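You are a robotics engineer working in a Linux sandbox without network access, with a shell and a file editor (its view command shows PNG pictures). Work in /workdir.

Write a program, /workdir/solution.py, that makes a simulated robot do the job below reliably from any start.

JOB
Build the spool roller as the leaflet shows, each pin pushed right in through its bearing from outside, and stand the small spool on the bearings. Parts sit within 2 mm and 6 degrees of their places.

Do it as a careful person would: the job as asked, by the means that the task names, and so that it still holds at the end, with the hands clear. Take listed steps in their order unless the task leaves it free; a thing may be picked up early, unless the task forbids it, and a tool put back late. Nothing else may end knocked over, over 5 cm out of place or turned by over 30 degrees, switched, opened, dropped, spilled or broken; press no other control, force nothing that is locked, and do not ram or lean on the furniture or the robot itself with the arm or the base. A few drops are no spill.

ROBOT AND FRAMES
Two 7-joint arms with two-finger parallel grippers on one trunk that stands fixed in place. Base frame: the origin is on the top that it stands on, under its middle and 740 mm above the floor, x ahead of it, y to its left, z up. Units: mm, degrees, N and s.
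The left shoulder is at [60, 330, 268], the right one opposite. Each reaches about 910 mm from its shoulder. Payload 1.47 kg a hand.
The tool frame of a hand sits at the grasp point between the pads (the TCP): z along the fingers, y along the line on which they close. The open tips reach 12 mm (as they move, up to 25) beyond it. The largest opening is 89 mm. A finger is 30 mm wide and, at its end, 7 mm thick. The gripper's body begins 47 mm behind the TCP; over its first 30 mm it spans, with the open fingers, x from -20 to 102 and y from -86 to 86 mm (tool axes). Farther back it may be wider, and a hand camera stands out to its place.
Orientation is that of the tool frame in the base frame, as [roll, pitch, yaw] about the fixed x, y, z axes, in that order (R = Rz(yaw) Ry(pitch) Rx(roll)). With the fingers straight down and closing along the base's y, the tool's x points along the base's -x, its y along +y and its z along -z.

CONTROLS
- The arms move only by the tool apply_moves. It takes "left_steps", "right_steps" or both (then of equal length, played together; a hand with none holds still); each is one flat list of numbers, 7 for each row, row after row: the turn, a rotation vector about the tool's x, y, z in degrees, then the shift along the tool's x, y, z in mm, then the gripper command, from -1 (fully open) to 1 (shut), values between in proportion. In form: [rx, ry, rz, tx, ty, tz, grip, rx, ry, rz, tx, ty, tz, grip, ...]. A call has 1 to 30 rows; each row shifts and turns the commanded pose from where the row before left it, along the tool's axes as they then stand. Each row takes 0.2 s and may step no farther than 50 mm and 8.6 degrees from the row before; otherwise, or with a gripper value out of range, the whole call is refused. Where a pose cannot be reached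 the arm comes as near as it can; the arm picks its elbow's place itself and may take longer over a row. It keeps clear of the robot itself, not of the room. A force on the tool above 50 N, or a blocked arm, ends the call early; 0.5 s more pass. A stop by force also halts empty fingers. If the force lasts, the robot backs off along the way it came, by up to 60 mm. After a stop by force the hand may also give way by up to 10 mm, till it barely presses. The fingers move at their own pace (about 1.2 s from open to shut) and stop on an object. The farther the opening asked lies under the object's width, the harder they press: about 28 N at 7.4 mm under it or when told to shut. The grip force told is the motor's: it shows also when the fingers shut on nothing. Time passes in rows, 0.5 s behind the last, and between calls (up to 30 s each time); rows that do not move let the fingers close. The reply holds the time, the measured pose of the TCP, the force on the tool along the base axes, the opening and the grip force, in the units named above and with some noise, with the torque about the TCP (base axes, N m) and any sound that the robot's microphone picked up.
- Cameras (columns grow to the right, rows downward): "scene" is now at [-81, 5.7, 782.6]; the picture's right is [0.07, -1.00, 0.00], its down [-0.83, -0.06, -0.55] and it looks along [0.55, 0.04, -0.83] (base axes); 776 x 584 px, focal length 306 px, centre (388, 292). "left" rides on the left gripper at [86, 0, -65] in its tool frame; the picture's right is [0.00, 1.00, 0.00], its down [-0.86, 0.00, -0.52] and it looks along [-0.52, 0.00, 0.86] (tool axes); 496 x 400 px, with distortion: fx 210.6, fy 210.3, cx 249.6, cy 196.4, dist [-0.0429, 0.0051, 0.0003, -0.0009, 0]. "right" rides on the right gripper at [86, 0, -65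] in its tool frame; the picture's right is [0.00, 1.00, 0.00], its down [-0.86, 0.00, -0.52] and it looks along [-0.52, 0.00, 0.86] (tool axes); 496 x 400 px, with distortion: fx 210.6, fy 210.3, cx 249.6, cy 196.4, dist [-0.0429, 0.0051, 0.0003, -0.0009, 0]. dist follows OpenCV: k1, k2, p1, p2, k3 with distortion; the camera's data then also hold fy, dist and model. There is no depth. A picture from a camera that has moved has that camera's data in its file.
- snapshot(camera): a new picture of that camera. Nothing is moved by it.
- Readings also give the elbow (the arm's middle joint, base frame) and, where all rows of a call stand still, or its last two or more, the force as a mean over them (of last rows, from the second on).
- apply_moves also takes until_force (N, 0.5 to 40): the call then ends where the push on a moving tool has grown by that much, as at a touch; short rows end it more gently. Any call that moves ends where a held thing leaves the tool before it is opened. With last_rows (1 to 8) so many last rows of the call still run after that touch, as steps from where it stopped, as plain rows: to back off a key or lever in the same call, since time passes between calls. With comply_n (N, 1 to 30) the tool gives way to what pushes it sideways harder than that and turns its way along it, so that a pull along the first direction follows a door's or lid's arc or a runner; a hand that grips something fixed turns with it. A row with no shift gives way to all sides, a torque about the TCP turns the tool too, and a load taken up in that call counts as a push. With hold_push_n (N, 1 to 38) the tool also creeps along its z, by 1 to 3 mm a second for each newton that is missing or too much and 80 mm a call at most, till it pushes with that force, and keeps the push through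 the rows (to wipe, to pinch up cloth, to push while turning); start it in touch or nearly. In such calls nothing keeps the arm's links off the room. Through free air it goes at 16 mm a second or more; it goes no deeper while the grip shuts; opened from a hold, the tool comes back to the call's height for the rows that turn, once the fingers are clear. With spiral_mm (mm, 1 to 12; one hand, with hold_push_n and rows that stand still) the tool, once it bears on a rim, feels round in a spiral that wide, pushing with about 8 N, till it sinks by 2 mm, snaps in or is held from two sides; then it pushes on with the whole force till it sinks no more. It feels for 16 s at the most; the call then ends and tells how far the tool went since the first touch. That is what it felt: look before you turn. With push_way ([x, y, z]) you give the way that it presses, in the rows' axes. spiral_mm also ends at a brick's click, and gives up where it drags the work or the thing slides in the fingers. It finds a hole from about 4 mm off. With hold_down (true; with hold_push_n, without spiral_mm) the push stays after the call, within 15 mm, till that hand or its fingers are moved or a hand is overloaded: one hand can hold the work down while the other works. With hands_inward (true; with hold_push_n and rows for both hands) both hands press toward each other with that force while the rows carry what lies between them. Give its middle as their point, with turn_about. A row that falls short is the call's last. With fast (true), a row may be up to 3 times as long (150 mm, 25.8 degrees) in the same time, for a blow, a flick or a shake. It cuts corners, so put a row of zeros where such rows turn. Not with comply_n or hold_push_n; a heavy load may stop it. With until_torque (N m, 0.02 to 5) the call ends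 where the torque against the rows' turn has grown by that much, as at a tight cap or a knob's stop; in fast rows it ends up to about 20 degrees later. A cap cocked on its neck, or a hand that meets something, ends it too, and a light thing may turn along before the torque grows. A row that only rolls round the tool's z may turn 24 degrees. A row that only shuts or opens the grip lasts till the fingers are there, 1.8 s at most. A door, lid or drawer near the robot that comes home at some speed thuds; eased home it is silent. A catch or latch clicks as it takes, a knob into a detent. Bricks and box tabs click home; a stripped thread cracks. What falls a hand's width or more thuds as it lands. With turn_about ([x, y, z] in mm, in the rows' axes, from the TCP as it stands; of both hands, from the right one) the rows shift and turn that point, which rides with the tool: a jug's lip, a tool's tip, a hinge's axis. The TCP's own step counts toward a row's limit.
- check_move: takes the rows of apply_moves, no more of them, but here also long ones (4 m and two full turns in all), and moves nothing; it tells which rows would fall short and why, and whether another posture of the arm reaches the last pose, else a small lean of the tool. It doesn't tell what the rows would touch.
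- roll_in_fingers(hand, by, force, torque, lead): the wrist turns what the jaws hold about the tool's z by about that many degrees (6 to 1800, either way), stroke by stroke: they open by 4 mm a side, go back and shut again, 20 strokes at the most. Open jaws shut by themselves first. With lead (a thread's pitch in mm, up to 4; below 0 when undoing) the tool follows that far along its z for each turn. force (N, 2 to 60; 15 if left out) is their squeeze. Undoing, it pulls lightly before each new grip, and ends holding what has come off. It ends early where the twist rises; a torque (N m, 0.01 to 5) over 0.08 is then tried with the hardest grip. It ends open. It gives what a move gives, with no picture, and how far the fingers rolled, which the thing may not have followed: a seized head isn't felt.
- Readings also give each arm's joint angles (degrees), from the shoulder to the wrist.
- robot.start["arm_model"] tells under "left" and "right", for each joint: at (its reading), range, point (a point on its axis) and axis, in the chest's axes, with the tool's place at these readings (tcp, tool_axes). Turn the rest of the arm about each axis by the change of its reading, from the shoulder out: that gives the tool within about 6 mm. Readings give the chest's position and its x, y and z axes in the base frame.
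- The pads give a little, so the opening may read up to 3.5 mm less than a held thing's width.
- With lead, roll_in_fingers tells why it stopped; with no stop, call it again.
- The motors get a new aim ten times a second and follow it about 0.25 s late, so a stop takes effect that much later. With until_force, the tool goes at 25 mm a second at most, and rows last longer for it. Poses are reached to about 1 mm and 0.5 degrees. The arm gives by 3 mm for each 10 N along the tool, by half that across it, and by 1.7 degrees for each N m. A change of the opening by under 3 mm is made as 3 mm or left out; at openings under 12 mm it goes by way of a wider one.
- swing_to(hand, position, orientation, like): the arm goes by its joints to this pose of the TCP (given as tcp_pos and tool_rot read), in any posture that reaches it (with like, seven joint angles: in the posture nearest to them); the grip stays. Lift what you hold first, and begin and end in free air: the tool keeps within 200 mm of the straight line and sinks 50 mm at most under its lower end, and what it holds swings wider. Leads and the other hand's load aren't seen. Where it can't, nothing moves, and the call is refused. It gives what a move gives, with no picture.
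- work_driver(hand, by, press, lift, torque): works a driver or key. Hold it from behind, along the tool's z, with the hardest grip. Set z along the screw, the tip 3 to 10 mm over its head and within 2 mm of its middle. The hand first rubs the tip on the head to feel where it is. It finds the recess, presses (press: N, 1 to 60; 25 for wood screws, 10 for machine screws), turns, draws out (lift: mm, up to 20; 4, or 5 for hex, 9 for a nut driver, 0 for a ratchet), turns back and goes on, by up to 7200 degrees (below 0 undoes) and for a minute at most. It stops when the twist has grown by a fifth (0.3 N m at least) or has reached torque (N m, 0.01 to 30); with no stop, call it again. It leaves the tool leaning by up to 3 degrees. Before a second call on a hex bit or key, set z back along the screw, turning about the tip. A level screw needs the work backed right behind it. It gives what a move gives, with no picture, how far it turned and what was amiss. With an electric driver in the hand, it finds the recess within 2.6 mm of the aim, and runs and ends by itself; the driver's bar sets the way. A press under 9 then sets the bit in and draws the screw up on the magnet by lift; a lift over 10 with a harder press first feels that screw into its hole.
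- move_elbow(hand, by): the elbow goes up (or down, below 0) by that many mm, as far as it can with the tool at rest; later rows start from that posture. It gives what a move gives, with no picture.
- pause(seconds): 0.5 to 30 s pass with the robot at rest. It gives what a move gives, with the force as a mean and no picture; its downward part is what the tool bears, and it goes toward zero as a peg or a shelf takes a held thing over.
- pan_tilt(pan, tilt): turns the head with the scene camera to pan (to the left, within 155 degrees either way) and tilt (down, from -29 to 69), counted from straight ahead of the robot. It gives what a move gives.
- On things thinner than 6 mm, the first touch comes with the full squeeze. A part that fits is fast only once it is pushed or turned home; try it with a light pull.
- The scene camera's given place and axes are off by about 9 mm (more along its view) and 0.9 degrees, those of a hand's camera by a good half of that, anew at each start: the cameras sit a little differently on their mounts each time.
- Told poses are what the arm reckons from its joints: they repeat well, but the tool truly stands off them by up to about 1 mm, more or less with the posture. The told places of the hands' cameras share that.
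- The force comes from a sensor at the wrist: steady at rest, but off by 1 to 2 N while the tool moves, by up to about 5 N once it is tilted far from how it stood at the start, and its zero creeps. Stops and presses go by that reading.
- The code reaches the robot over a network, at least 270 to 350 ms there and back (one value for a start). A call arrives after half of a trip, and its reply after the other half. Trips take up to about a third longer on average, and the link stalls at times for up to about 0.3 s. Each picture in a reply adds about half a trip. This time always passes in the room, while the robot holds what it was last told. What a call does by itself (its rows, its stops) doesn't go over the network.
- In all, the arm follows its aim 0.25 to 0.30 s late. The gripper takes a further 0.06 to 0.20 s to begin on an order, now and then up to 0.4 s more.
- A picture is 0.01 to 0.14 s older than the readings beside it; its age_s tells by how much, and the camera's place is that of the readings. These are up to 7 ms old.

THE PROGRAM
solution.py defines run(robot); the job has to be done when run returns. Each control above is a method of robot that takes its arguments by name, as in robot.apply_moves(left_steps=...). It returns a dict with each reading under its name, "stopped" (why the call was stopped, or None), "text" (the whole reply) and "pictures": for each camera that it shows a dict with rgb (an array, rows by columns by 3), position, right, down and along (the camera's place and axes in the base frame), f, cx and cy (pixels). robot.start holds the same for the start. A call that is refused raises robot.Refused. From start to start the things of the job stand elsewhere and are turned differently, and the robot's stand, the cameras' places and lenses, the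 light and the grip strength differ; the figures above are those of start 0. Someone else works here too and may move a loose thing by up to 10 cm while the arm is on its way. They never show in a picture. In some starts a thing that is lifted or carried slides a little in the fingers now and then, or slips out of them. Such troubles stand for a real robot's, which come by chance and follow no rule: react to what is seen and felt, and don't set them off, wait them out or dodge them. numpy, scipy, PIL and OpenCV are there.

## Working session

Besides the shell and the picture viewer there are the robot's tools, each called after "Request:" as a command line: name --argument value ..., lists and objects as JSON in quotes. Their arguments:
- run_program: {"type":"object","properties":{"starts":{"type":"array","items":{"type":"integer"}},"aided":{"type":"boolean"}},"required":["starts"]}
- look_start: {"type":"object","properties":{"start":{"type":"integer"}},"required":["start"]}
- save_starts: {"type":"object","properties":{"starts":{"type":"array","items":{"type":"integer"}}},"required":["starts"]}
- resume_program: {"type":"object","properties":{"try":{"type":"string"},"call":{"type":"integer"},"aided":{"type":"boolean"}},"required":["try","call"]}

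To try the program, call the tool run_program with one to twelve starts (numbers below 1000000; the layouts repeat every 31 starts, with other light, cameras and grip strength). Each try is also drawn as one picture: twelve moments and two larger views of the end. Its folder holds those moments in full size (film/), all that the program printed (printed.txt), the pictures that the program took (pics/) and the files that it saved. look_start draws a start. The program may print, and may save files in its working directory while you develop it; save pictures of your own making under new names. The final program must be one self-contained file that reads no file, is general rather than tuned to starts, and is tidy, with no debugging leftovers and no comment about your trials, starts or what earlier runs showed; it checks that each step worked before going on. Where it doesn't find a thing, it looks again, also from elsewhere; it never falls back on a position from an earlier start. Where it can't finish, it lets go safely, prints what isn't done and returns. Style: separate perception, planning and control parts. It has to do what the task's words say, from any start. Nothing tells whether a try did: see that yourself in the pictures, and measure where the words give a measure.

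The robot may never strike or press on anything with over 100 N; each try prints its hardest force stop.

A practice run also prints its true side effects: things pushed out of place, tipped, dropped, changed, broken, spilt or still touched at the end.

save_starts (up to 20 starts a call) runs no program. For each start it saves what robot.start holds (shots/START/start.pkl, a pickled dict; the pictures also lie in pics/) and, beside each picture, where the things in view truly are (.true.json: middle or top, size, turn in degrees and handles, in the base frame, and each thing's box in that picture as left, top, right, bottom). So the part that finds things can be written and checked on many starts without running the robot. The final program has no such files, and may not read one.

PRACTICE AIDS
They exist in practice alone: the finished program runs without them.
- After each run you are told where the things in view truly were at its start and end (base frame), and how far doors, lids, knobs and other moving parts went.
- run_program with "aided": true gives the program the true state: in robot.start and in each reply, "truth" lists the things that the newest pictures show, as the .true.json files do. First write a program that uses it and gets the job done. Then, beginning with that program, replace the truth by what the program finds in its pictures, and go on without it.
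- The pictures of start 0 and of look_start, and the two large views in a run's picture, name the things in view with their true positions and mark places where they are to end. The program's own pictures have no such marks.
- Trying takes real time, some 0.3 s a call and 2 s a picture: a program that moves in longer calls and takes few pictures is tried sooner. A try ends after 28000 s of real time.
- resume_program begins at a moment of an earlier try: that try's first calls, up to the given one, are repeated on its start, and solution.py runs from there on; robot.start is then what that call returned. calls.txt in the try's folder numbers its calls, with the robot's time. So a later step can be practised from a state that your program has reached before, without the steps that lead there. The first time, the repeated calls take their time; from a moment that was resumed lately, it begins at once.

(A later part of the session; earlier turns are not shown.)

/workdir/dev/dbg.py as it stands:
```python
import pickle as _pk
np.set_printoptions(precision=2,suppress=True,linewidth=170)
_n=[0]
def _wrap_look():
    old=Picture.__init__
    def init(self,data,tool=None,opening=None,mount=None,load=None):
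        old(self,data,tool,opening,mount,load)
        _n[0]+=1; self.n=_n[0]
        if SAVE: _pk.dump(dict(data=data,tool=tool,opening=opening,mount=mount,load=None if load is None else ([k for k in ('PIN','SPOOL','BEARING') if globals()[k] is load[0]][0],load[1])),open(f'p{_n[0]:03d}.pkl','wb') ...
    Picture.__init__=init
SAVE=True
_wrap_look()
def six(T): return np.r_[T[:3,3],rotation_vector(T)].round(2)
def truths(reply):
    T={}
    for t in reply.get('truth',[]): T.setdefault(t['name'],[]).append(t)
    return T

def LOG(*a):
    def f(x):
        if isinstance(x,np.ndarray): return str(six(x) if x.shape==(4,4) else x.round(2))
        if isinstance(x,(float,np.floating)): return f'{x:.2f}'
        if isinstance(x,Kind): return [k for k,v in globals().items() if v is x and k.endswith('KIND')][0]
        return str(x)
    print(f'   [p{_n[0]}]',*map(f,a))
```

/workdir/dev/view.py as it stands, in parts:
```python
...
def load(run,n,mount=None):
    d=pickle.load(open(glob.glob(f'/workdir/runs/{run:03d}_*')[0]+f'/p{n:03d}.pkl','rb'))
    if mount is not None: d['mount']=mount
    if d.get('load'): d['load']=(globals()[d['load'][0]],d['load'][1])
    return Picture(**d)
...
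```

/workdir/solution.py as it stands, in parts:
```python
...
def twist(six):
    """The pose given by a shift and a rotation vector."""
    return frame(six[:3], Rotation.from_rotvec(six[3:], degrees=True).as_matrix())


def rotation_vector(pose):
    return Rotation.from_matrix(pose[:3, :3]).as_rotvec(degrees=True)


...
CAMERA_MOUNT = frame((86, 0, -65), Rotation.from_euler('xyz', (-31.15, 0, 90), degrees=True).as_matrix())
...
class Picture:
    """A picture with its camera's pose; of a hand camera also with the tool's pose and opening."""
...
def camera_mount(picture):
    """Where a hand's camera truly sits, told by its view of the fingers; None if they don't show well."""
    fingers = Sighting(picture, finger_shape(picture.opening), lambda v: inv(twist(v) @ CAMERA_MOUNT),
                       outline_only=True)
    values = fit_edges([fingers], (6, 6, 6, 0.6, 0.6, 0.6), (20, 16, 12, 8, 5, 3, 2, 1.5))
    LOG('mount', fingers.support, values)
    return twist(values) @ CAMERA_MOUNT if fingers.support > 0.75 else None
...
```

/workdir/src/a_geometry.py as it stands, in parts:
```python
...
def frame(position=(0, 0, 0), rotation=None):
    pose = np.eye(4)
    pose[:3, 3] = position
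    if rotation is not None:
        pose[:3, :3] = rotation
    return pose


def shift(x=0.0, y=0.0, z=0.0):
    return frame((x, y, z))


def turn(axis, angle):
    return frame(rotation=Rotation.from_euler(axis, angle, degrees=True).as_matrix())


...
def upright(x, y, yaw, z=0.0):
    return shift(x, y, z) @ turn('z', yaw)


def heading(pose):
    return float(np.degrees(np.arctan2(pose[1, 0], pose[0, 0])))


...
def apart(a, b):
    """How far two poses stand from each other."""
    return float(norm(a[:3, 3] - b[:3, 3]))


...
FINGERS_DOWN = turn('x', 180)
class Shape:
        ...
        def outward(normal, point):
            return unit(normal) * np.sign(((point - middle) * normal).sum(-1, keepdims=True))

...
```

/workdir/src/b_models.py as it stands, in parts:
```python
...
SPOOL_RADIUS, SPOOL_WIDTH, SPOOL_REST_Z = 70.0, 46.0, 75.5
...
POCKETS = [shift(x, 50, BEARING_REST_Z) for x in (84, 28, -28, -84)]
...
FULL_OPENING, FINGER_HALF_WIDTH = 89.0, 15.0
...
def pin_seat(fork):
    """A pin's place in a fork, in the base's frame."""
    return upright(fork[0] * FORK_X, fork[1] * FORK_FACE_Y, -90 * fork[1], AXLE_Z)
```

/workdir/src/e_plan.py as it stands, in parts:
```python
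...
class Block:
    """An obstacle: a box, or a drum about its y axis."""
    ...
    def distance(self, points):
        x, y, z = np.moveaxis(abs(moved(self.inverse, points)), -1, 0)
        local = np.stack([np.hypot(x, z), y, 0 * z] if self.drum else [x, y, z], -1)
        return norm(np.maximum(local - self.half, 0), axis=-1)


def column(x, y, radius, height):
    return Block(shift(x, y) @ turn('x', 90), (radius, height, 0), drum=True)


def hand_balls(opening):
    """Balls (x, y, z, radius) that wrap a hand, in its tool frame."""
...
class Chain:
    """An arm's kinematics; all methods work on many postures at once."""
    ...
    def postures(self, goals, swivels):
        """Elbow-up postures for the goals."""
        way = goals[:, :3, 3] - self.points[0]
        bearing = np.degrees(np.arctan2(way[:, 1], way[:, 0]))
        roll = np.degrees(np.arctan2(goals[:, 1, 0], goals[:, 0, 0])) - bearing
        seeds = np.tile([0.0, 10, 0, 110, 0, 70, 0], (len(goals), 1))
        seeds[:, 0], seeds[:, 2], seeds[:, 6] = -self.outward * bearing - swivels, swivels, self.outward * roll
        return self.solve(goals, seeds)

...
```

View /workdir/pics/m.png

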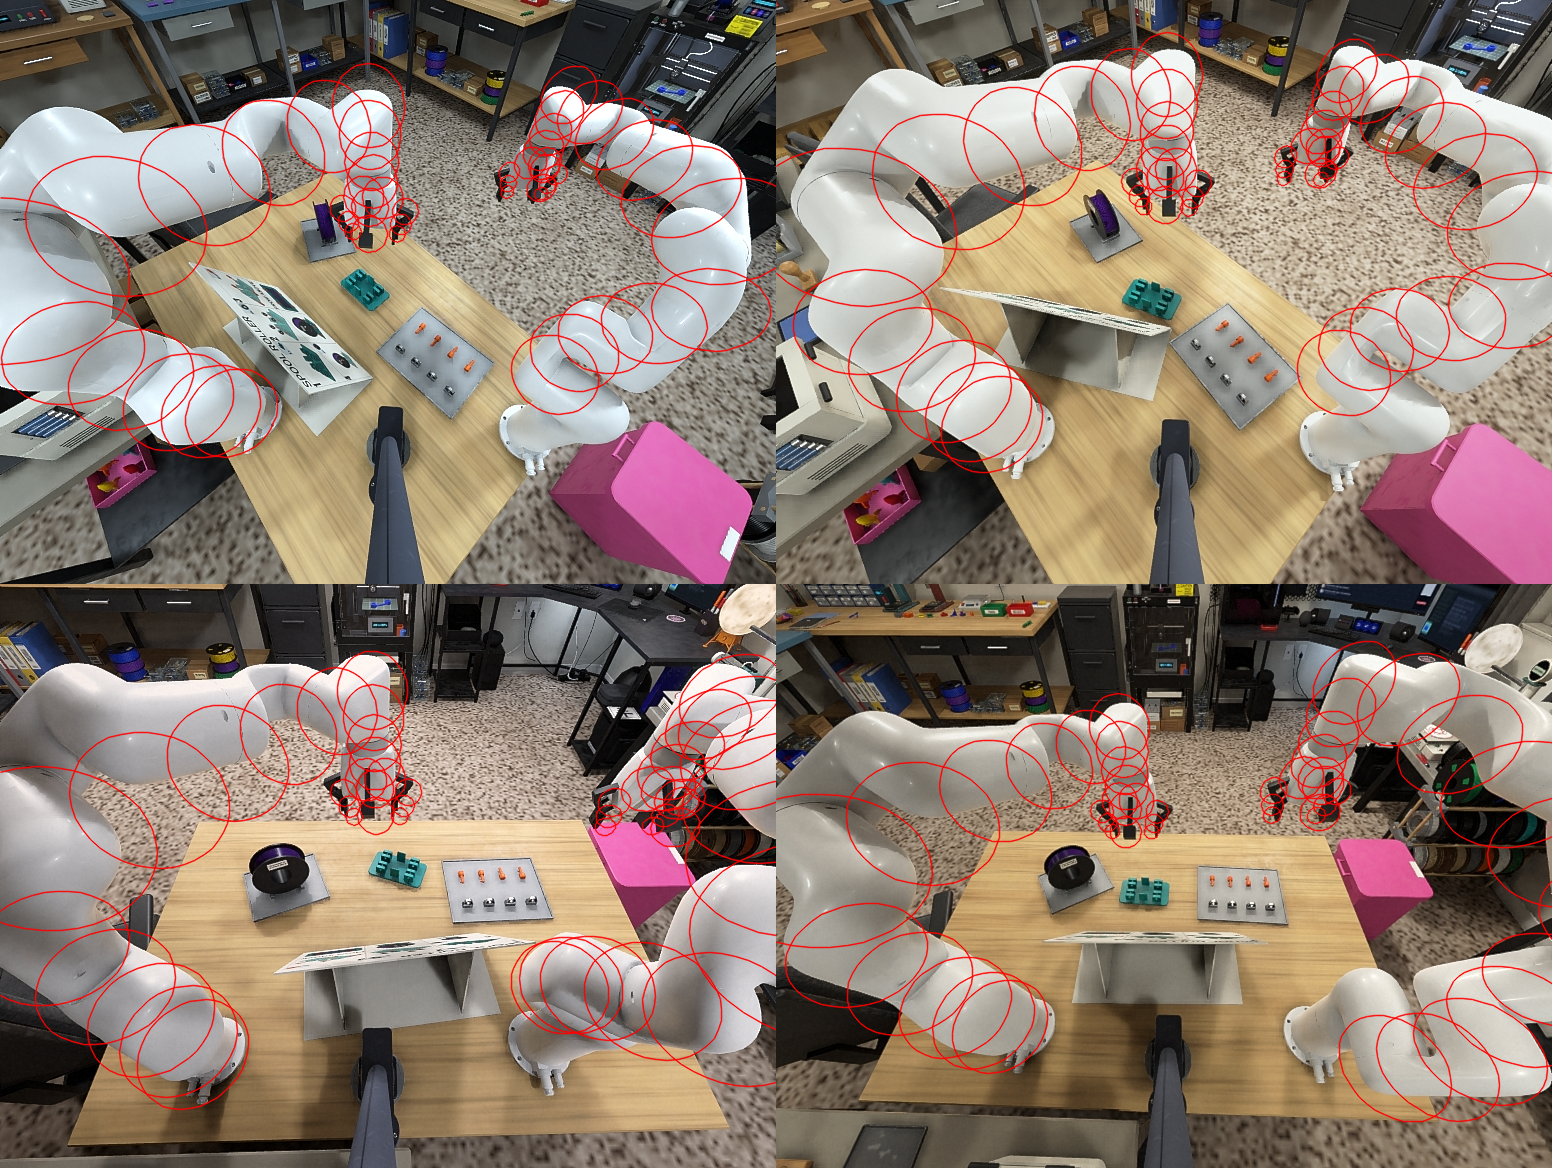

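```bash
cd /workdir && printf 'runs\nshots\npics\nstart0\n*.pkl\n' > .gitignore && cat >> src/e_plan.py <<'E'


# ======================================================================================
# Planning: where the hands and the base go
# ======================================================================================

# The tool's pose in the frame of the thing that it grips.
BASE_GRIP = shift(z=42) @ FINGERS_DOWN
BEARING_GRIP = shift(z=26.5) @ FINGERS_DOWN
PIN_GRIP = upright(-17, 0, 180, 19.4) @ FINGERS_DOWN
SPOOL_GRIP = shift(z=47) @ FINGERS_DOWN
# The edge of the shut finger tips that does the pressing, in the tool frame.
PRESS_EDGE = shift(-FINGER_HALF_WIDTH, 0, 24.7)
PRESS_LEAN, BACKING_LEAN = 15, 22
# At its work pose the base has its y side +1 toward the left arm and -1 toward the right one.
OWN_SIDE = {'left': 1, 'right': -1}
BASE_SWEEP = 84.0


def both_ways(tool):
    return [tool, tool @ turn('z', 180)]


def view_pose(target, yaw, height):
    """A tool pose from which the hand's camera has a place on the table well in view."""
    return upright(*target[:2], yaw, height) @ shift(-30) @ FINGERS_DOWN


def press_pose(base, fork, distance, lean):
    """Shut fingers on a fork's axle line, that far outside its face, with the hand leaning outward."""
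    edge = base @ pin_seat(fork) @ shift(-distance)
    return edge @ turn('z', 180) @ turn('y', lean) @ FINGERS_DOWN @ inv(PRESS_EDGE)


class Planner:
    """Chooses postures and places that keep clear of what is on the bench."""

    def __init__(self, start, bench):
        self.chains, self.bench = {side: Chain(start, side) for side in OWN_SIDE}, bench

    def obstacles(self, spool=True):
        bench, blocks = self.bench, []
        if bench.leaflet is not None:
            blocks.append(Block(bench.leaflet @ shift(0, -20.4, 132) @ turn('x', 60.8), (210, 151, 3)))
        if bench.spool is not None and spool:
            blocks.append(Block(bench.spool, (SPOOL_RADIUS, SPOOL_WIDTH / 2, 0), drum=True))
        return blocks

    def rate(self, side, paths, opening, spool=True):
        return self.chains[side].rate(paths, hand_balls(opening), self.obstacles(spool))

    def free_floor(self, places):
        """How far places on the table lie from the trays, the leaflet's foot and the table's edge."""
        bench = self.bench
        flats = ((bench.leaflet, (210, 97, 200)), (bench.tray, (130, 100, 200)), (bench.spool_tray, (100, 80, 200)))
        gaps = [Block(pose, half).distance(places) for pose, half in flats if pose is not None]
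        return np.min(gaps + [bench.inside_table(places)], 0)

    def rate_work_poses(self, bases):
        """How much room both hands have to set and press the pins, and the base to be turned round."""
        merits = [self.free_floor(np.array(bases)[:, :3, 3]) - BASE_SWEEP + 10]
        for side, y in OWN_SIDE.items():
            for x in (-1, 1):
                paths = [[press_pose(base, (x, y), 22, PRESS_LEAN), base @ pin_seat((x, y)) @ shift(-32) @ PIN_GRIP]
                         [:1 if side == 'left' else 2] for base in bases]
                merits.append(self.rate(side, paths, 15)[0])
        return np.min(merits, 0)

    def work_pose(self, base):
        """The nearest good place to build the roller, with the pins' axes running from arm to arm."""
        steps = [(x, y) for x, y in itertools.product(range(-60, 61, 30), range(-75, 76, 25)) if np.hypot(x, y) < 80]
        poses = [upright(base[0, 3] + x, base[1, 3] + y, yaw) for x, y in steps for yaw in range(-45, 46, 15)]
        merits = self.rate_work_poses(poses)
        costs = np.array([apart(pose, base) / 12 + abs(heading(pose)) / 10 for pose in poses])
        best = int(np.argmax(merits - costs))
        return poses[best], merits[best]

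    def park_pose(self, side):
        """A place high up where the hand leaves the base and the scene camera's view free."""
        places = [(x, OWN_SIDE[side] * y, z) for z in (340, 420) for y in (380, 300, 460) for x in (440, 540)]
        poses = [upright(x, y, 0, z) @ FINGERS_DOWN for x, y, z in places]
        blocks = self.obstacles()
        if self.bench.base is not None:
            blocks.append(column(*self.bench.base[:2, 3], 150, 480))
        merits, joints = self.chains[side].rate([[pose] for pose in poses], hand_balls(FULL_OPENING), blocks)
        best = int(np.argmax(merits - np.arange(len(poses)) / 10))
        return poses[best], joints[best]
E
cat > dev/t4.py <<'E'
exec(open('/workdir/dev/view.py').read())
import json,time,types
for s in map(int,sys.argv[1:]):
    st=pickle.load(open(f'shots/{s}/start.pkl','rb'))
    th=json.load(open(f'shots/{s}/pics/000_scene.true.json'))['things'];t={x['name']:x for x in th}
    def P(n,z=0): return upright(*t[n]['centre'][:2],t[n]['yaw'],z)
    b=types.SimpleNamespace(leaflet=P('leaflet'),spool=P('small spool',75.5),spool_tray=P('small spool'),tray=P('roller parts tray'),base=P('roller base'),inside_table=lambda p:np.full(len(p),200.))
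    pl=Planner(st,b);t0=time.time()
    W,m=pl.work_pose(b.base);out=f'{s:2d} work d{(W-b.base)[:2,3]} yaw{heading(W):4.0f} m{m:3.0f} {time.time()-t0:.1f}s'
    for side in ('left','right'):
        T,q=pl.park_pose(side);out+=f' park{T[:3,3]} J3 {q[2]:.0f}'
    m,q=pl.rate('left',[[shift(z=130)@g,g] for g in both_ways(b.spool@SPOOL_GRIP)],89,False);out+=f' spool {m.round()} {q[:,2]}'
    out+=' bear'
    for K in POCKETS:
        m,q=pl.rate('right',[[shift(z=60)@g,g] for g in both_ways(b.tray@K@BEARING_GRIP)],22);out+=f' {m.max():.0f}'
    out+=' pins'
    for x in th:
        if x['name']=='axle pin':
            m,q=pl.rate('right',[[shift(z=60)@g,g] for g in [upright(*x['centre'][:2],x['yaw']+a,11.5)@shift(-5)@PIN_GRIP for a in (90,-90)]],30);out+=f' {m.min():.0f}'
    print(out,flush=True)
E
python dev/t4.py $(seq 0 10) $(seq 12 30)
```

```text
 0 work d[0. 0.] yaw   0 m 28 0.5s park[440. 380. 340.] J3 -40 park[ 440. -380.  340.] J3 0 spool [21. 13.] [-40. -40.] bear 30 30 25 2 pins -2 22 30 30
 1 work d[0. 0.] yaw   0 m 28 0.5s park[440. 380. 340.] J3 -40 park[ 440. -380.  340.] J3 0 spool [25. 25.] [-60. -60.] bear 30 30 18 -6 pins -13 13 30 30
 2 work d[0. 0.] yaw   0 m 30 0.5s park[440. 380. 420.] J3 -20 park[ 440. -380.  340.] J3 0 spool [27. 27.] [-40. -40.] bear 30 30 30 30 pins 25 12 25 28
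 3 work d[  0. -50.] yaw  15 m 30 0.5s park[440. 380. 340.] J3 -20 park[ 440. -380.  340.] J3 0 spool [30. 30.] [0. 0.] bear 30 30 30 30 pins 10 27 30 30
 4 work d[0. 0.] yaw   0 m 30 0.5s park[440. 300. 340.] J3 0 park[ 440. -380.  340.] J3 -20 spool [30. 30.] [0. 0.] bear 30 30 30 28 pins -1 22 29 30
 5 work d[0. 0.] yaw -30 m 30 0.5s park[440. 300. 340.] J3 0 park[ 440. -380.  340.] J3 -40 spool [30. 30.] [0. 0.] bear 28 28 27 27 pins 25 1 0 20
 6 work d[0. 0.] yaw   0 m 28 0.5s park[440. 380. 340.] J3 -40 park[ 440. -380.  340.] J3 0 spool [27. 27.] [-40. -40.] bear 30 30 28 8 pins 0 23 30 30
 7 work d[0. 0.] yaw  30 m 30 0.5s park[440. 380. 340.] J3 -20 park[ 440. -380.  340.] J3 0 spool [30. 30.] [0. 0.] bear 30 30 30 30 pins 5 25 30 30
 8 work d[-30. -25.] yaw  30 m 30 0.5s park[440. 380. 340.] J3 -20 park[ 540. -380.  340.] J3 0 spool [28. 28.] [-20. -20.] bear 30 30 30 30 pins 18 30 30 30
 9 work d[ 30. -25.] yaw -15 m 30 0.5s park[440. 380. 340.] J3 0 park[ 440. -380.  340.] J3 0 spool [30. 30.] [0. 0.] bear 15 30 23 1 pins -10 15 30 27
10 work d[  0. -25.] yaw  15 m 30 0.5s park[440. 380. 340.] J3 -40 park[ 440. -380.  340.] J3 0 spool [28. 28.] [-20. -20.] bear 30 30 30 10 pins 6 28 30 30
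12 work d[0. 0.] yaw   0 m 30 0.5s park[440. 380. 340.] J3 -20 park[ 440. -380.  340.] J3 0 spool [28. 28.] [-20. -20.] bear 30 30 26 6 pins -3 21 30 30
13 work d[0. 0.] yaw   0 m 30 0.5s park[440. 380. 340.] J3 0 park[ 440. -300.  340.] J3 0 spool [30. 30.] [0. 0.] bear 30 30 30 28 pins -5 14 30 30
14 work d[0. 0.] yaw   0 m 30 0.5s park[440. 380. 340.] J3 -20 park[ 440. -380.  340.] J3 0 spool [28. 28.] [-20. -20.] bear 30 30 25 4 pins -5 19 30 30
15 work d[0. 0.] yaw   0 m 30 0.5s park[440. 380. 340.] J3 -20 park[ 440. -300.  340.] J3 0 spool [28. 28.] [-20. -20.] bear 30 30 30 30 pins -3 20 28 30
16 work d[0. 0.] yaw -30 m 28 0.5s park[440. 300. 340.] J3 -20 park[ 440. -300.  340.] J3 0 spool [28. 28.] [-20. -20.] bear 30 30 28 28 pins 13 -8 3 23
17 work d[-30.   0.] yaw  30 m 30 0.5s park[440. 300. 340.] J3 0 park[ 440. -300.  340.] J3 0 spool [30. 30.] [0. 0.] bear 30 30 28 28 pins 27 22 -8 11
18 work d[0. 0.] yaw  45 m 28 0.5s park[440. 380. 340.] J3 -40 park[ 440. -380.  340.] J3 0 spool [27. 27.] [-40. -40.] bear 30 30 30 30 pins 18 30 30 30
19 work d[  0. -25.] yaw   0 m 30 0.5s park[440. 380. 340.] J3 -20 park[ 440. -300.  340.] J3 0 spool [28. 28.] [-20. -20.] bear 30 30 30 30 pins 11 30 30 30
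20 work d[0. 0.] yaw -30 m 30 0.5s park[440. 380. 340.] J3 0 park[ 440. -380.  340.] J3 0 spool [30. 30.] [0. 0.] bear 30 30 30 30 pins 9 -0 19 30
21 work d[0. 0.] yaw -15 m 30 0.5s park[440. 380. 340.] J3 0 park[ 440. -380.  340.] J3 -20 spool [30. 30.] [0. 0.] bear 30 30 29 28 pins 25 2 -2 17
22 work d[0. 0.] yaw   0 m 30 0.5s park[440. 380. 340.] J3 -20 park[ 440. -380.  340.] J3 -20 spool [28. 28.] [-20. -20.] bear 29 28 28 27 pins 25 1 -0 19
23 work d[0. 0.] yaw -30 m 28 0.5s park[440. 380. 340.] J3 0 park[ 440. -300.  420.] J3 -20 spool [30. 30.] [0. 0.] bear 28 27 27 25 pins 26 16 -12 5
24 work d[  0. -50.] yaw   0 m 30 0.5s park[440. 300. 340.] J3 0 park[ 440. -380.  340.] J3 0 spool [30. 30.] [0. 0.] bear 30 30 30 30 pins 25 3 3 24
25 work d[0. 0.] yaw  45 m 30 0.5s park[440. 460. 340.] J3 -20 park[ 440. -380.  340.] J3 0 spool [28. 28.] [-20. -20.] bear 30 30 30 30 pins 30 30 30 30
26 work d[0. 0.] yaw -15 m 30 0.5s park[440. 380. 340.] J3 -20 park[ 440. -380.  340.] J3 0 spool [28. 28.] [-20. -20.] bear 30 30 30 30 pins 11 25 28 30
27 work d[  0. -25.] yaw   0 m 30 0.5s park[440. 380. 340.] J3 0 park[ 440. -380.  340.] J3 0 spool [30. 30.] [0. 0.] bear 30 30 30 30 pins 20 27 30 30
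28 work d[0. 0.] yaw   0 m 30 0.5s park[440. 380. 340.] J3 0 park[ 440. -380.  340.] J3 0 spool [30. 30.] [0. 0.] bear 30 30 30 30 pins 25 28 30 30
29 work d[ 30. -25.] yaw   0 m 30 0.5s park[540. 300. 340.] J3 0 park[ 440. -380.  340.] J3 0 spool [30. 30.] [0. 0.] bear 30 30 28 8 pins -2 21 30 30
30 work d[0. 0.] yaw -30 m 30 0.5s park[440. 300. 340.] J3 0 park[ 440. -300.  340.] J3 0 spool [30. 30.] [0. 0.] bear 30 30 28 28 pins 27 19 -4 16
```

```bash
cd /workdir && sed -i 's/^SWIVELS = .*/SWIVELS = np.array([0] + [way * angle for angle in (20, 40, 60, 75, 90, 105) for way in (1, -1)])/' src/e_plan.py && python - <<'E'
import re
s=open('/workdir/dev/t4.py').read()
s=s.replace("out+=f' {m.min():.0f}'","out+=f' {m.min():.0f}'+(str(q[m.argmin()].round()) if m.min()<12 else '')")
s=s.replace("out+=f' park{T[:3,3]} J3 {q[2]:.0f}'","pass").replace("out+=f' {m.max():.0f}'","out+=f' {m.max():.0f}'+(str(q[m.argmax()].round()) if m.max()<12 else '')")
open('/workdir/dev/t4.py','w').write(s)
E
python dev/t4.py 0 1 4 5 9 13 15 16 17 21 23 30
```

```text
 0 work d[0. 0.] yaw   0 m 28 0.8s spool [21. 21.] [-105. -105.] bear 30 30 25 2[120. -86. -60. 172. -60.  90.  62.] pins -2[ 91. -79. -60. 175. -59.  81. -54.] 22 30 30
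 1 work d[0. 0.] yaw   0 m 28 0.8s spool [25. 25.] [-60. -60.] bear 30 30 18 -6[119. -97. -60. 174. -61. 100.  69.] pins -13[ 85. -91. -60. 179. -60.  92. -51.] 13 30 30
 4 work d[0. 0.] yaw   0 m 30 0.8s spool [30. 30.] [0. 0.] bear 30 30 30 28 pins 15 24 29 30
 5 work d[0. 0.] yaw -30 m 30 0.8s spool [30. 30.] [0. 0.] bear 28 28 27 27 pins 25 14 0[ 110.   -3. -105.  141.   -5.   38. -171.] 21
 9 work d[ 30. -25.] yaw -15 m 30 0.8s spool [30. 30.] [0. 0.] bear 15 30 23 1[ 10. -88.  60. 172.  60.  92. 159.] pins -10[  -2.  -88.   60.  178.   60.   89. -128.] 15 30 27
13 work d[0. 0.] yaw   0 m 30 0.8s spool [30. 30.] [0. 0.] bear 30 30 30 28 pins 21 21 30 30
15 work d[0. 0.] yaw   0 m 30 0.8s spool [28. 28.] [-20. -20.] bear 30 30 30 30 pins 9[ -70.    9.   75.  139.  -14.   39. -169.] 24 28 30
16 work d[0. 0.] yaw -30 m 28 0.8s spool [28. 28.] [-20. -20.] bear 30 30 28 28 pins 20 -8[ -3.   0.   0. 142.  -0.  38. 178.] 3[   5.   -1.    0.  144.   -0.   38. -174.] 23
17 work d[-30.   0.] yaw  30 m 30 0.8s spool [30. 30.] [0. 0.] bear 30 30 28 28 pins 27 24 7[ 114.   -9. -105.  139.  -14.   39. -169.] 21
21 work d[0. 0.] yaw -15 m 30 0.8s spool [30. 30.] [0. 0.] bear 30 30 29 28 pins 25 12[ 73.   7. -75. 140.  11.  39. 168.] -2[   6.    0.    0.  142.    0.   38. -176.] 21
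23 work d[0. 0.] yaw -30 m 28 0.8s spool [30. 30.] [0. 0.] bear 28 27 27 25 pins 26 24 -12[   5.    1.    0.  142.   -0.   38. -180.] 13
30 work d[0. 0.] yaw -30 m 30 0.8s spool [30. 30.] [0. 0.] bear 30 30 28 28 pins 27 24 21 21
```

```bash
cd /workdir && python - <<'E'
s=open('src/e_plan.py').read()
s=s.replace("""        seeds = np.tile([0.0, 10, 0, 110, 0, 70, 0], (len(goals), 1))
        seeds[:, 0], seeds[:, 2], seeds[:, 6] = -self.outward * bearing - swivels, swivels, self.outward * roll
""","""        seeds = np.tile([0.0, 0, 0, 120, 0, 60, 0], (len(goals), 1))
        seeds[:, 0], seeds[:, 1] = -self.outward * bearing - 0.8 * swivels, 10 + abs(swivels) / 4
        seeds[:, 2], seeds[:, 6] = swivels, self.outward * roll
""").replace("bearing = np.degrees","azimuth = np.degrees").replace(" - bearing\n"," - azimuth\n").replace("* bearing -","* azimuth -")
s=s.replace('''def column(''','''class Balls:
    """An obstacle made of balls: the other arm."""

    def __init__(self, centres, radii):
        self.centres, self.radii = centres, radii

    def distance(self, points):
        return (norm(points[..., None, :] - self.centres, axis=-1) - self.radii).min(-1)


def column(''')
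open('src/e_plan.py','w').write(s)
E
python dev/t4.py 0 1 5 15 16 17 21 23 | cut -c1-220
cat > src/f_control.py <<'E'


# ======================================================================================
# Control
# ======================================================================================

class Setback(Exception):
    """A step went wrong in a way that another try may mend."""


class Stuck(Exception):
    """The job can't be finished."""


class Link:
    """The robot's controls, and its latest readings."""

    def __init__(self, robot):
        self.robot, self.reply = robot, robot.start

    def call(self, control, **arguments):
        """Works a control; gives why it was stopped, or None."""
        try:
            self.reply = getattr(self.robot, control)(**arguments)
        except self.robot.Refused as refusal:
            raise Setback(f'{control} was refused: {refusal}') from None
        return self.reply['stopped']

    def snapshot(self, camera):
        self.call('pause', seconds=0.5)
        return self.robot.snapshot(camera=camera)['pictures'][camera]


class Arm:
    """One arm with its gripper and camera; it moves to poses given in the base frame."""

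    def __init__(self, link, side):
        self.link, self.side = link, side
        self.aim, self.grip = self.pose, self.grip_for(self.opening)
        self.mount = None
        self.load = None    # the held thing's shape, and its pose in the tool frame

    def reading(self, name):
        return np.array(self.link.reply[f'{self.side}_{name}'], float)

    @property
    def pose(self):
        turned = Rotation.from_euler('xyz', self.reading('tool_rot'), degrees=True)
        return frame(self.reading('tcp_pos'), turned.as_matrix())

    @property
    def joints(self):
        return self.reading('joint angles')

    @property
    def opening(self):
        return float(self.reading('opening'))

    @staticmethod
    def grip_for(opening):
        return float(np.interp(opening, (0, 14.8, 21.9, 44.9, 66.8, 88.7), (1, 0.66, 0.5, 0, -0.5, -1)))

    def rows(self, goal, count):
        """The flat list of rows that leads straight from the aim to a pose."""
        way, swing = goal[:3, 3] - self.aim[:3, 3], rotation_vector(inv(self.aim) @ goal)
        stations = [shift(*way * share) @ self.aim @ twist(np.r_[0, 0, 0, swing * share])
                    for share in np.linspace(0, 1, count + 1)]
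        return [float(value) for a, b in zip(stations, stations[1:])
                for value in (*swing / count, *(inv(a) @ b)[:3, 3], self.grip)]

    def move(self, goal, step=30.0, until_force=None):
        """Goes straight to a pose, a step each row; tells whether it got there without a touch."""
        start, way = self.aim, goal[:3, 3] - self.aim[:3, 3]
        count = int(np.clip(np.ceil(max(norm(way) / step, norm(rotation_vector(inv(start) @ goal)) / 7)), 1, 30))
        options = {} if until_force is None else {'until_force': until_force}
        stopped = self.link.call('apply_moves', **{f'{self.side}_steps': self.rows(goal, count)}, **options)
        self.aim = goal
        if stopped and until_force and 'on the row' in stopped:
            self.aim = shift(*way * ((self.pose - goal)[:3, 3] @ way) / max(way @ way, 1e-9)) @ goal
        elif stopped or apart(self.pose, goal) > 5 + (until_force or 0):
            self.aim = self.pose
            raise Setback(f'the {self.side} hand did not get there: {stopped or "out of reach"}')
        return not stopped

    def steer(self, goal, **options):
        """A move that makes up for how far the tool now stands off its aim."""
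        return self.move(goal @ inv(self.pose) @ self.aim, **options)

    def lift(self, height, **options):
        return self.move(shift(z=height) @ self.aim, **options)

    def swing(self, goal, joints):
        """Goes by the joints to a pose, in the posture nearest to the given one."""
        angles = Rotation.from_matrix(goal[:3, :3]).as_euler('xyz', degrees=True)
        stopped = self.link.call('swing_to', hand=self.side, position=goal[:3, 3].tolist(),
                                 orientation=angles.tolist(), like=joints.tolist())
        self.aim = goal
        if stopped or apart(self.pose, goal) > 5:
            self.aim = self.pose
            raise Setback(f'the {self.side} arm did not swing through: {stopped or "out of reach"}')

    def set_opening(self, opening):
        if abs(self.grip_for(opening) - self.grip) > 1e-3:
            self.grip = self.grip_for(opening)
            self.link.call('apply_moves', **{f'{self.side}_steps': self.rows(self.aim, 1)})

    def look(self):
        """A picture from the hand's camera; the first that shows the fingers well also fixes its mount."""
        data = self.link.snapshot(self.side)
        if self.mount is None and self.load is None:
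            self.mount = camera_mount(Picture(data, self.pose, self.opening, CAMERA_MOUNT))
        return Picture(data, self.pose, self.opening, CAMERA_MOUNT if self.mount is None else self.mount, self.load)
E
cat > dev/mk.sh <<'E'
cd /workdir; cat src/[a-z]_*.py dev/dbg.py $1 > solution.py
E
cat > dev/e12.py <<'E'
import types
def run(robot):
    link=Link(robot);R=Arm(link,'right');t={k:v[0] for k,v in truths(robot.start).items()};T=truths(robot.start)
    def P(n,z=0): return upright(*t[n]['centre'][:2],t[n]['yaw'],z)
    b=types.SimpleNamespace(leaflet=P('leaflet'),spool=None,spool_tray=None,tray=P('roller parts tray'),base=P('roller base'))
    pl=Planner(robot.start,b);c=pl.chains['right']
    R.lift(150)
    for h,a in ((220,90),(170,90),(170,-90)):
        g=view_pose(b.tray[:2,3],heading(b.tray)+a,h);m,q=pl.rate('right',[[g]],89);print('view',m,q);R.swing(g,q[0]);R.look();print(R.joints)
    R.set_opening(30)
    pins=sorted(T['axle pin'],key=lambda x:np.hypot(x['centre'][0]-60,x['centre'][1]+330))
    gs=both_ways(b.tray@POCKETS[3]@BEARING_GRIP)+[upright(*pins[0]['centre'][:2],pins[0]['yaw']+a,11.5)@shift(-5)@PIN_GRIP for a in (90,-90)]
    for g in gs:
        for sw in (0,40,-40):
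            top=shift(z=80)@g;q=c.postures(top[None],np.array([sw]))[0]
            try: R.swing(top,q)
            except Exception as e: print('swing',sw,q,e);continue
            print('at',top[:3,3],heading(top),sw,q,R.joints)
            print('   ',robot.check_move(right_steps=R.rows(g,4))['text'][:400])
        try: R.move(shift(z=25)@g);print('   low',R.joints);R.move(top);print('   back',R.joints)
        except Setback as e: print(e,R.pose[:3,3],R.joints,link.reply['text'][:300])
E
sh dev/mk.sh dev/e12.py
```

```text
 0 work d[0. 0.] yaw   0 m 28 0.8s spool [21. 21.] [-105. -105.] bear 30 30 25 2[120. -86. -60. 172. -60.  90.  62.] pins -2[ 91. -79. -60. 175. -59.  81. -54.] 22 30 30
 1 work d[0. 0.] yaw   0 m 28 0.8s spool [25. 25.] [-60. -60.] bear 30 30 18 -6[119. -97. -60. 174. -61. 100.  69.] pins -13[ 85. -91. -60. 179. -60.  92. -51.] 13 30 30
 5 work d[0. 0.] yaw -30 m 30 0.8s spool [30. 30.] [0. 0.] bear 28 28 27 27 pins 25 14 0[ 110.   -3. -105.  141.   -5.   38. -171.] 21
15 work d[0. 0.] yaw   0 m 30 0.8s spool [28. 28.] [-20. -20.] bear 30 30 30 30 pins 9[ -70.    9.   75.  139.  -14.   39. -169.] 24 28 30
16 work d[0. 0.] yaw -30 m 28 0.8s spool [28. 28.] [-20. -20.] bear 30 30 28 28 pins 20 -8[ -3.   0.   0. 142.  -0.  38. 178.] 3[   5.   -1.    0.  144.   -0.   38. -174.] 23
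17 work d[-30.   0.] yaw  30 m 30 0.8s spool [30. 30.] [0. 0.] bear 30 30 28 28 pins 27 24 7[ 114.   -9. -105.  139.  -14.   39. -169.] 21
21 work d[0. 0.] yaw -15 m 30 0.8s spool [30. 30.] [0. 0.] bear 30 30 29 28 pins 25 12[ 73.   7. -75. 140.  11.  39. 168.] -2[   6.    0.    0.  142.    0.   38. -176.] 21
23 work d[0. 0.] yaw -30 m 28 0.8s spool [30. 30.] [0. 0.] bear 28 27 27 25 pins 26 24 -12[   5.    1.    0.  142.   -0.   38. -180.] 13
```

Request:
run_program --starts '[1]' --aided true

```text
start 1: the program ran to its end; ended at 60 s after 39 calls; force stops 0; side effects: none; picture: runs/025_start1/film.png
truly, at the start (base frame, mm): roller base middle [468.0, 77.0, 22.0], turned 19.0 degrees; skate bearing middle [139.0, -165.0, 21.0], turned 45.0 degrees; axle pin middle [206.0, -233.0, 11.0], turned 45.0 degrees; skate bearing middle [178.0, -126.0, 21.0], turned 45.0 degrees; axle pin middle [245.0, -193.0, 11.0], turned 45.0 degrees; skate bearing middle [218.0, -86.0, 21.0], turned 45.0 degrees; axle pin middle [278.0, -146.0, 11.0], turned 45.0 degrees; skate bearing middle [257.0, -47.0, 21.0], turned 45.0 degrees; axle pin middle [317.0, -107.0, 11.0], turned 45.0 degrees; small spool middle [632.0, 303.0, 76.0], turned 53.0 degrees; leaflet middle [234.0, 261.0, 133.0], turned 43.0 degrees; roller parts tray middle [233.0, -141.0, 9.0], turned 45.0 degrees
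truly, at the end (base frame, mm): roller base middle [468.0, 77.0, 22.0], turned 19.0 degrees; skate bearing middle [139.0, -165.0, 21.0], turned 45.0 degrees; axle pin middle [206.0, -233.0, 11.0], turned 45.0 degrees; skate bearing middle [178.0, -126.0, 21.0], turned 45.0 degrees; axle pin middle [245.0, -193.0, 11.0], turned 45.0 degrees; skate bearing middle [218.0, -86.0, 21.0], turned 45.0 degrees; axle pin middle [278.0, -146.0, 11.0], turned 45.0 degrees; skate bearing middle [257.0, -47.0, 21.0], turned 45.0 degrees; axle pin middle [317.0, -107.0, 11.0], turned 45.0 degrees; small spool middle [632.0, 303.0, 76.0], turned 53.0 degrees; roller parts tray middle [233.0, -141.0, 9.0], turned 45.0 degrees; leaflet middle [234.0, 261.0, 133.0], turned 43.0 degrees
001 0 [ 64.65 -62.84   0.   177.77   0.    65.06  19.65] [ 64.  -63.4   0.9 178.    0.7  65.1  19.1]
    every row is in reach
swing 40 [ 29.   -74.64  40.   175.12  39.26  78.39 -12.79] swing_to was refused: it found no way there; nothing moved
at [ 138.25 -165.04  127.5 ] 45.00000000000001 -40 [100.31 -74.62 -40.   175.11 -39.25  78.4   52.1 ] [ 96.4 -72.3 -36.5 175.6 -35.7  75.7  48.4]
    every row is in reach
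   low [ 94.8 -63.7 -48.7 181.  -48.9  63.1  50.8]
   back [ 98.3 -73.7 -38.3 175.5 -37.7  77.1  50.7]
at [ 138.25 -165.04  127.5 ] -135.0 0 [  64.65  -62.87    0.    177.79    0.     65.09 -160.35] [  65.7  -62.5   -1.4  177.7   -1.4   64.9 -159.4]
    every row is in reach
swing 40 [ 29.   -74.67  40.   175.13  39.26  78.42 167.21] swing_to was refused: it found no way there; nothing moved
at [ 138.25 -165.04  127.5 ] -135.0 -40 [ 100.31  -74.66  -40.    175.12  -39.25   78.42 -127.9 ] [  98.6  -73.4  -38.9  175.2  -37.8   77.  -129.5]
    every row is in reach
   low [  94.6  -63.7  -48.4  181.   -48.4   63.  -129.7]
   back [  98.2  -73.8  -38.4  175.5  -37.6   77.2 -129.6]
at [ 221.56 -248.56  110.9 ] -45.00000000000002 0 [ 26.76 -61.72   0.   180.22   0.    61.5   71.76] [ 26.6 -61.8  -0.1 180.3   0.1  61.5  71.5]
    every row is in reach
swing 40 [ -4.62 -71.68  40.   177.76  39.55  73.4   41.89] swing_to was refused: it found no way there; nothing moved
at [ 221.56 -248.56  110.9 ] -45.00000000000002 -40 [ 58.14 -71.67 -40.   177.75 -39.54  73.4  101.63] [ 56.9 -70.9 -39.2 177.8 -38.5  72.5 100.3]
    every row is in reach
   low [ 63.4 -67.6 -62.  180.9 -62.   67.1 109.1]
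   back [ 65.7 -78.3 -47.6 176.7 -47.2  80.3 108.2]
at [ 190.44 -217.44  110.9 ] 135.0 0 [ 40.82 -66.03   0.   181.49   0.    64.54 -94.18] [ 52.4 -67.1 -16.2 181.  -16.6  66.2 -82.1]
    right hand would fall short: row 4 (row 4: the arm would meet the robot's body; short by 4.0 mm and 0.0 degrees; another posture of the arm reaches the last pose)
swing 40 [   9.91  -76.11   40.    178.97   39.84   76.9  -124.4 ] swing_to was refused: it found no way there; nothing moved
at [ 190.44 -217.44  110.9 ] 135.0 -40 [ 71.74 -76.1  -40.   178.96 -39.84  76.9  -63.95] [ 69.7 -74.5 -37.7 179.2 -37.6  75.1 -66. ]
    right hand would fall short: row 4 (row 4: the arm would meet the robot's body; short by 4.0 mm and 0.0 degrees; another posture of the arm reaches the last pose)
   low [ 83.6 -91.6 -74.2 181.1 -74.1  91.2 -50.6]
   back [ 91.3 -96.3 -56.  176.1 -56.7  98.3 -47.3]
```

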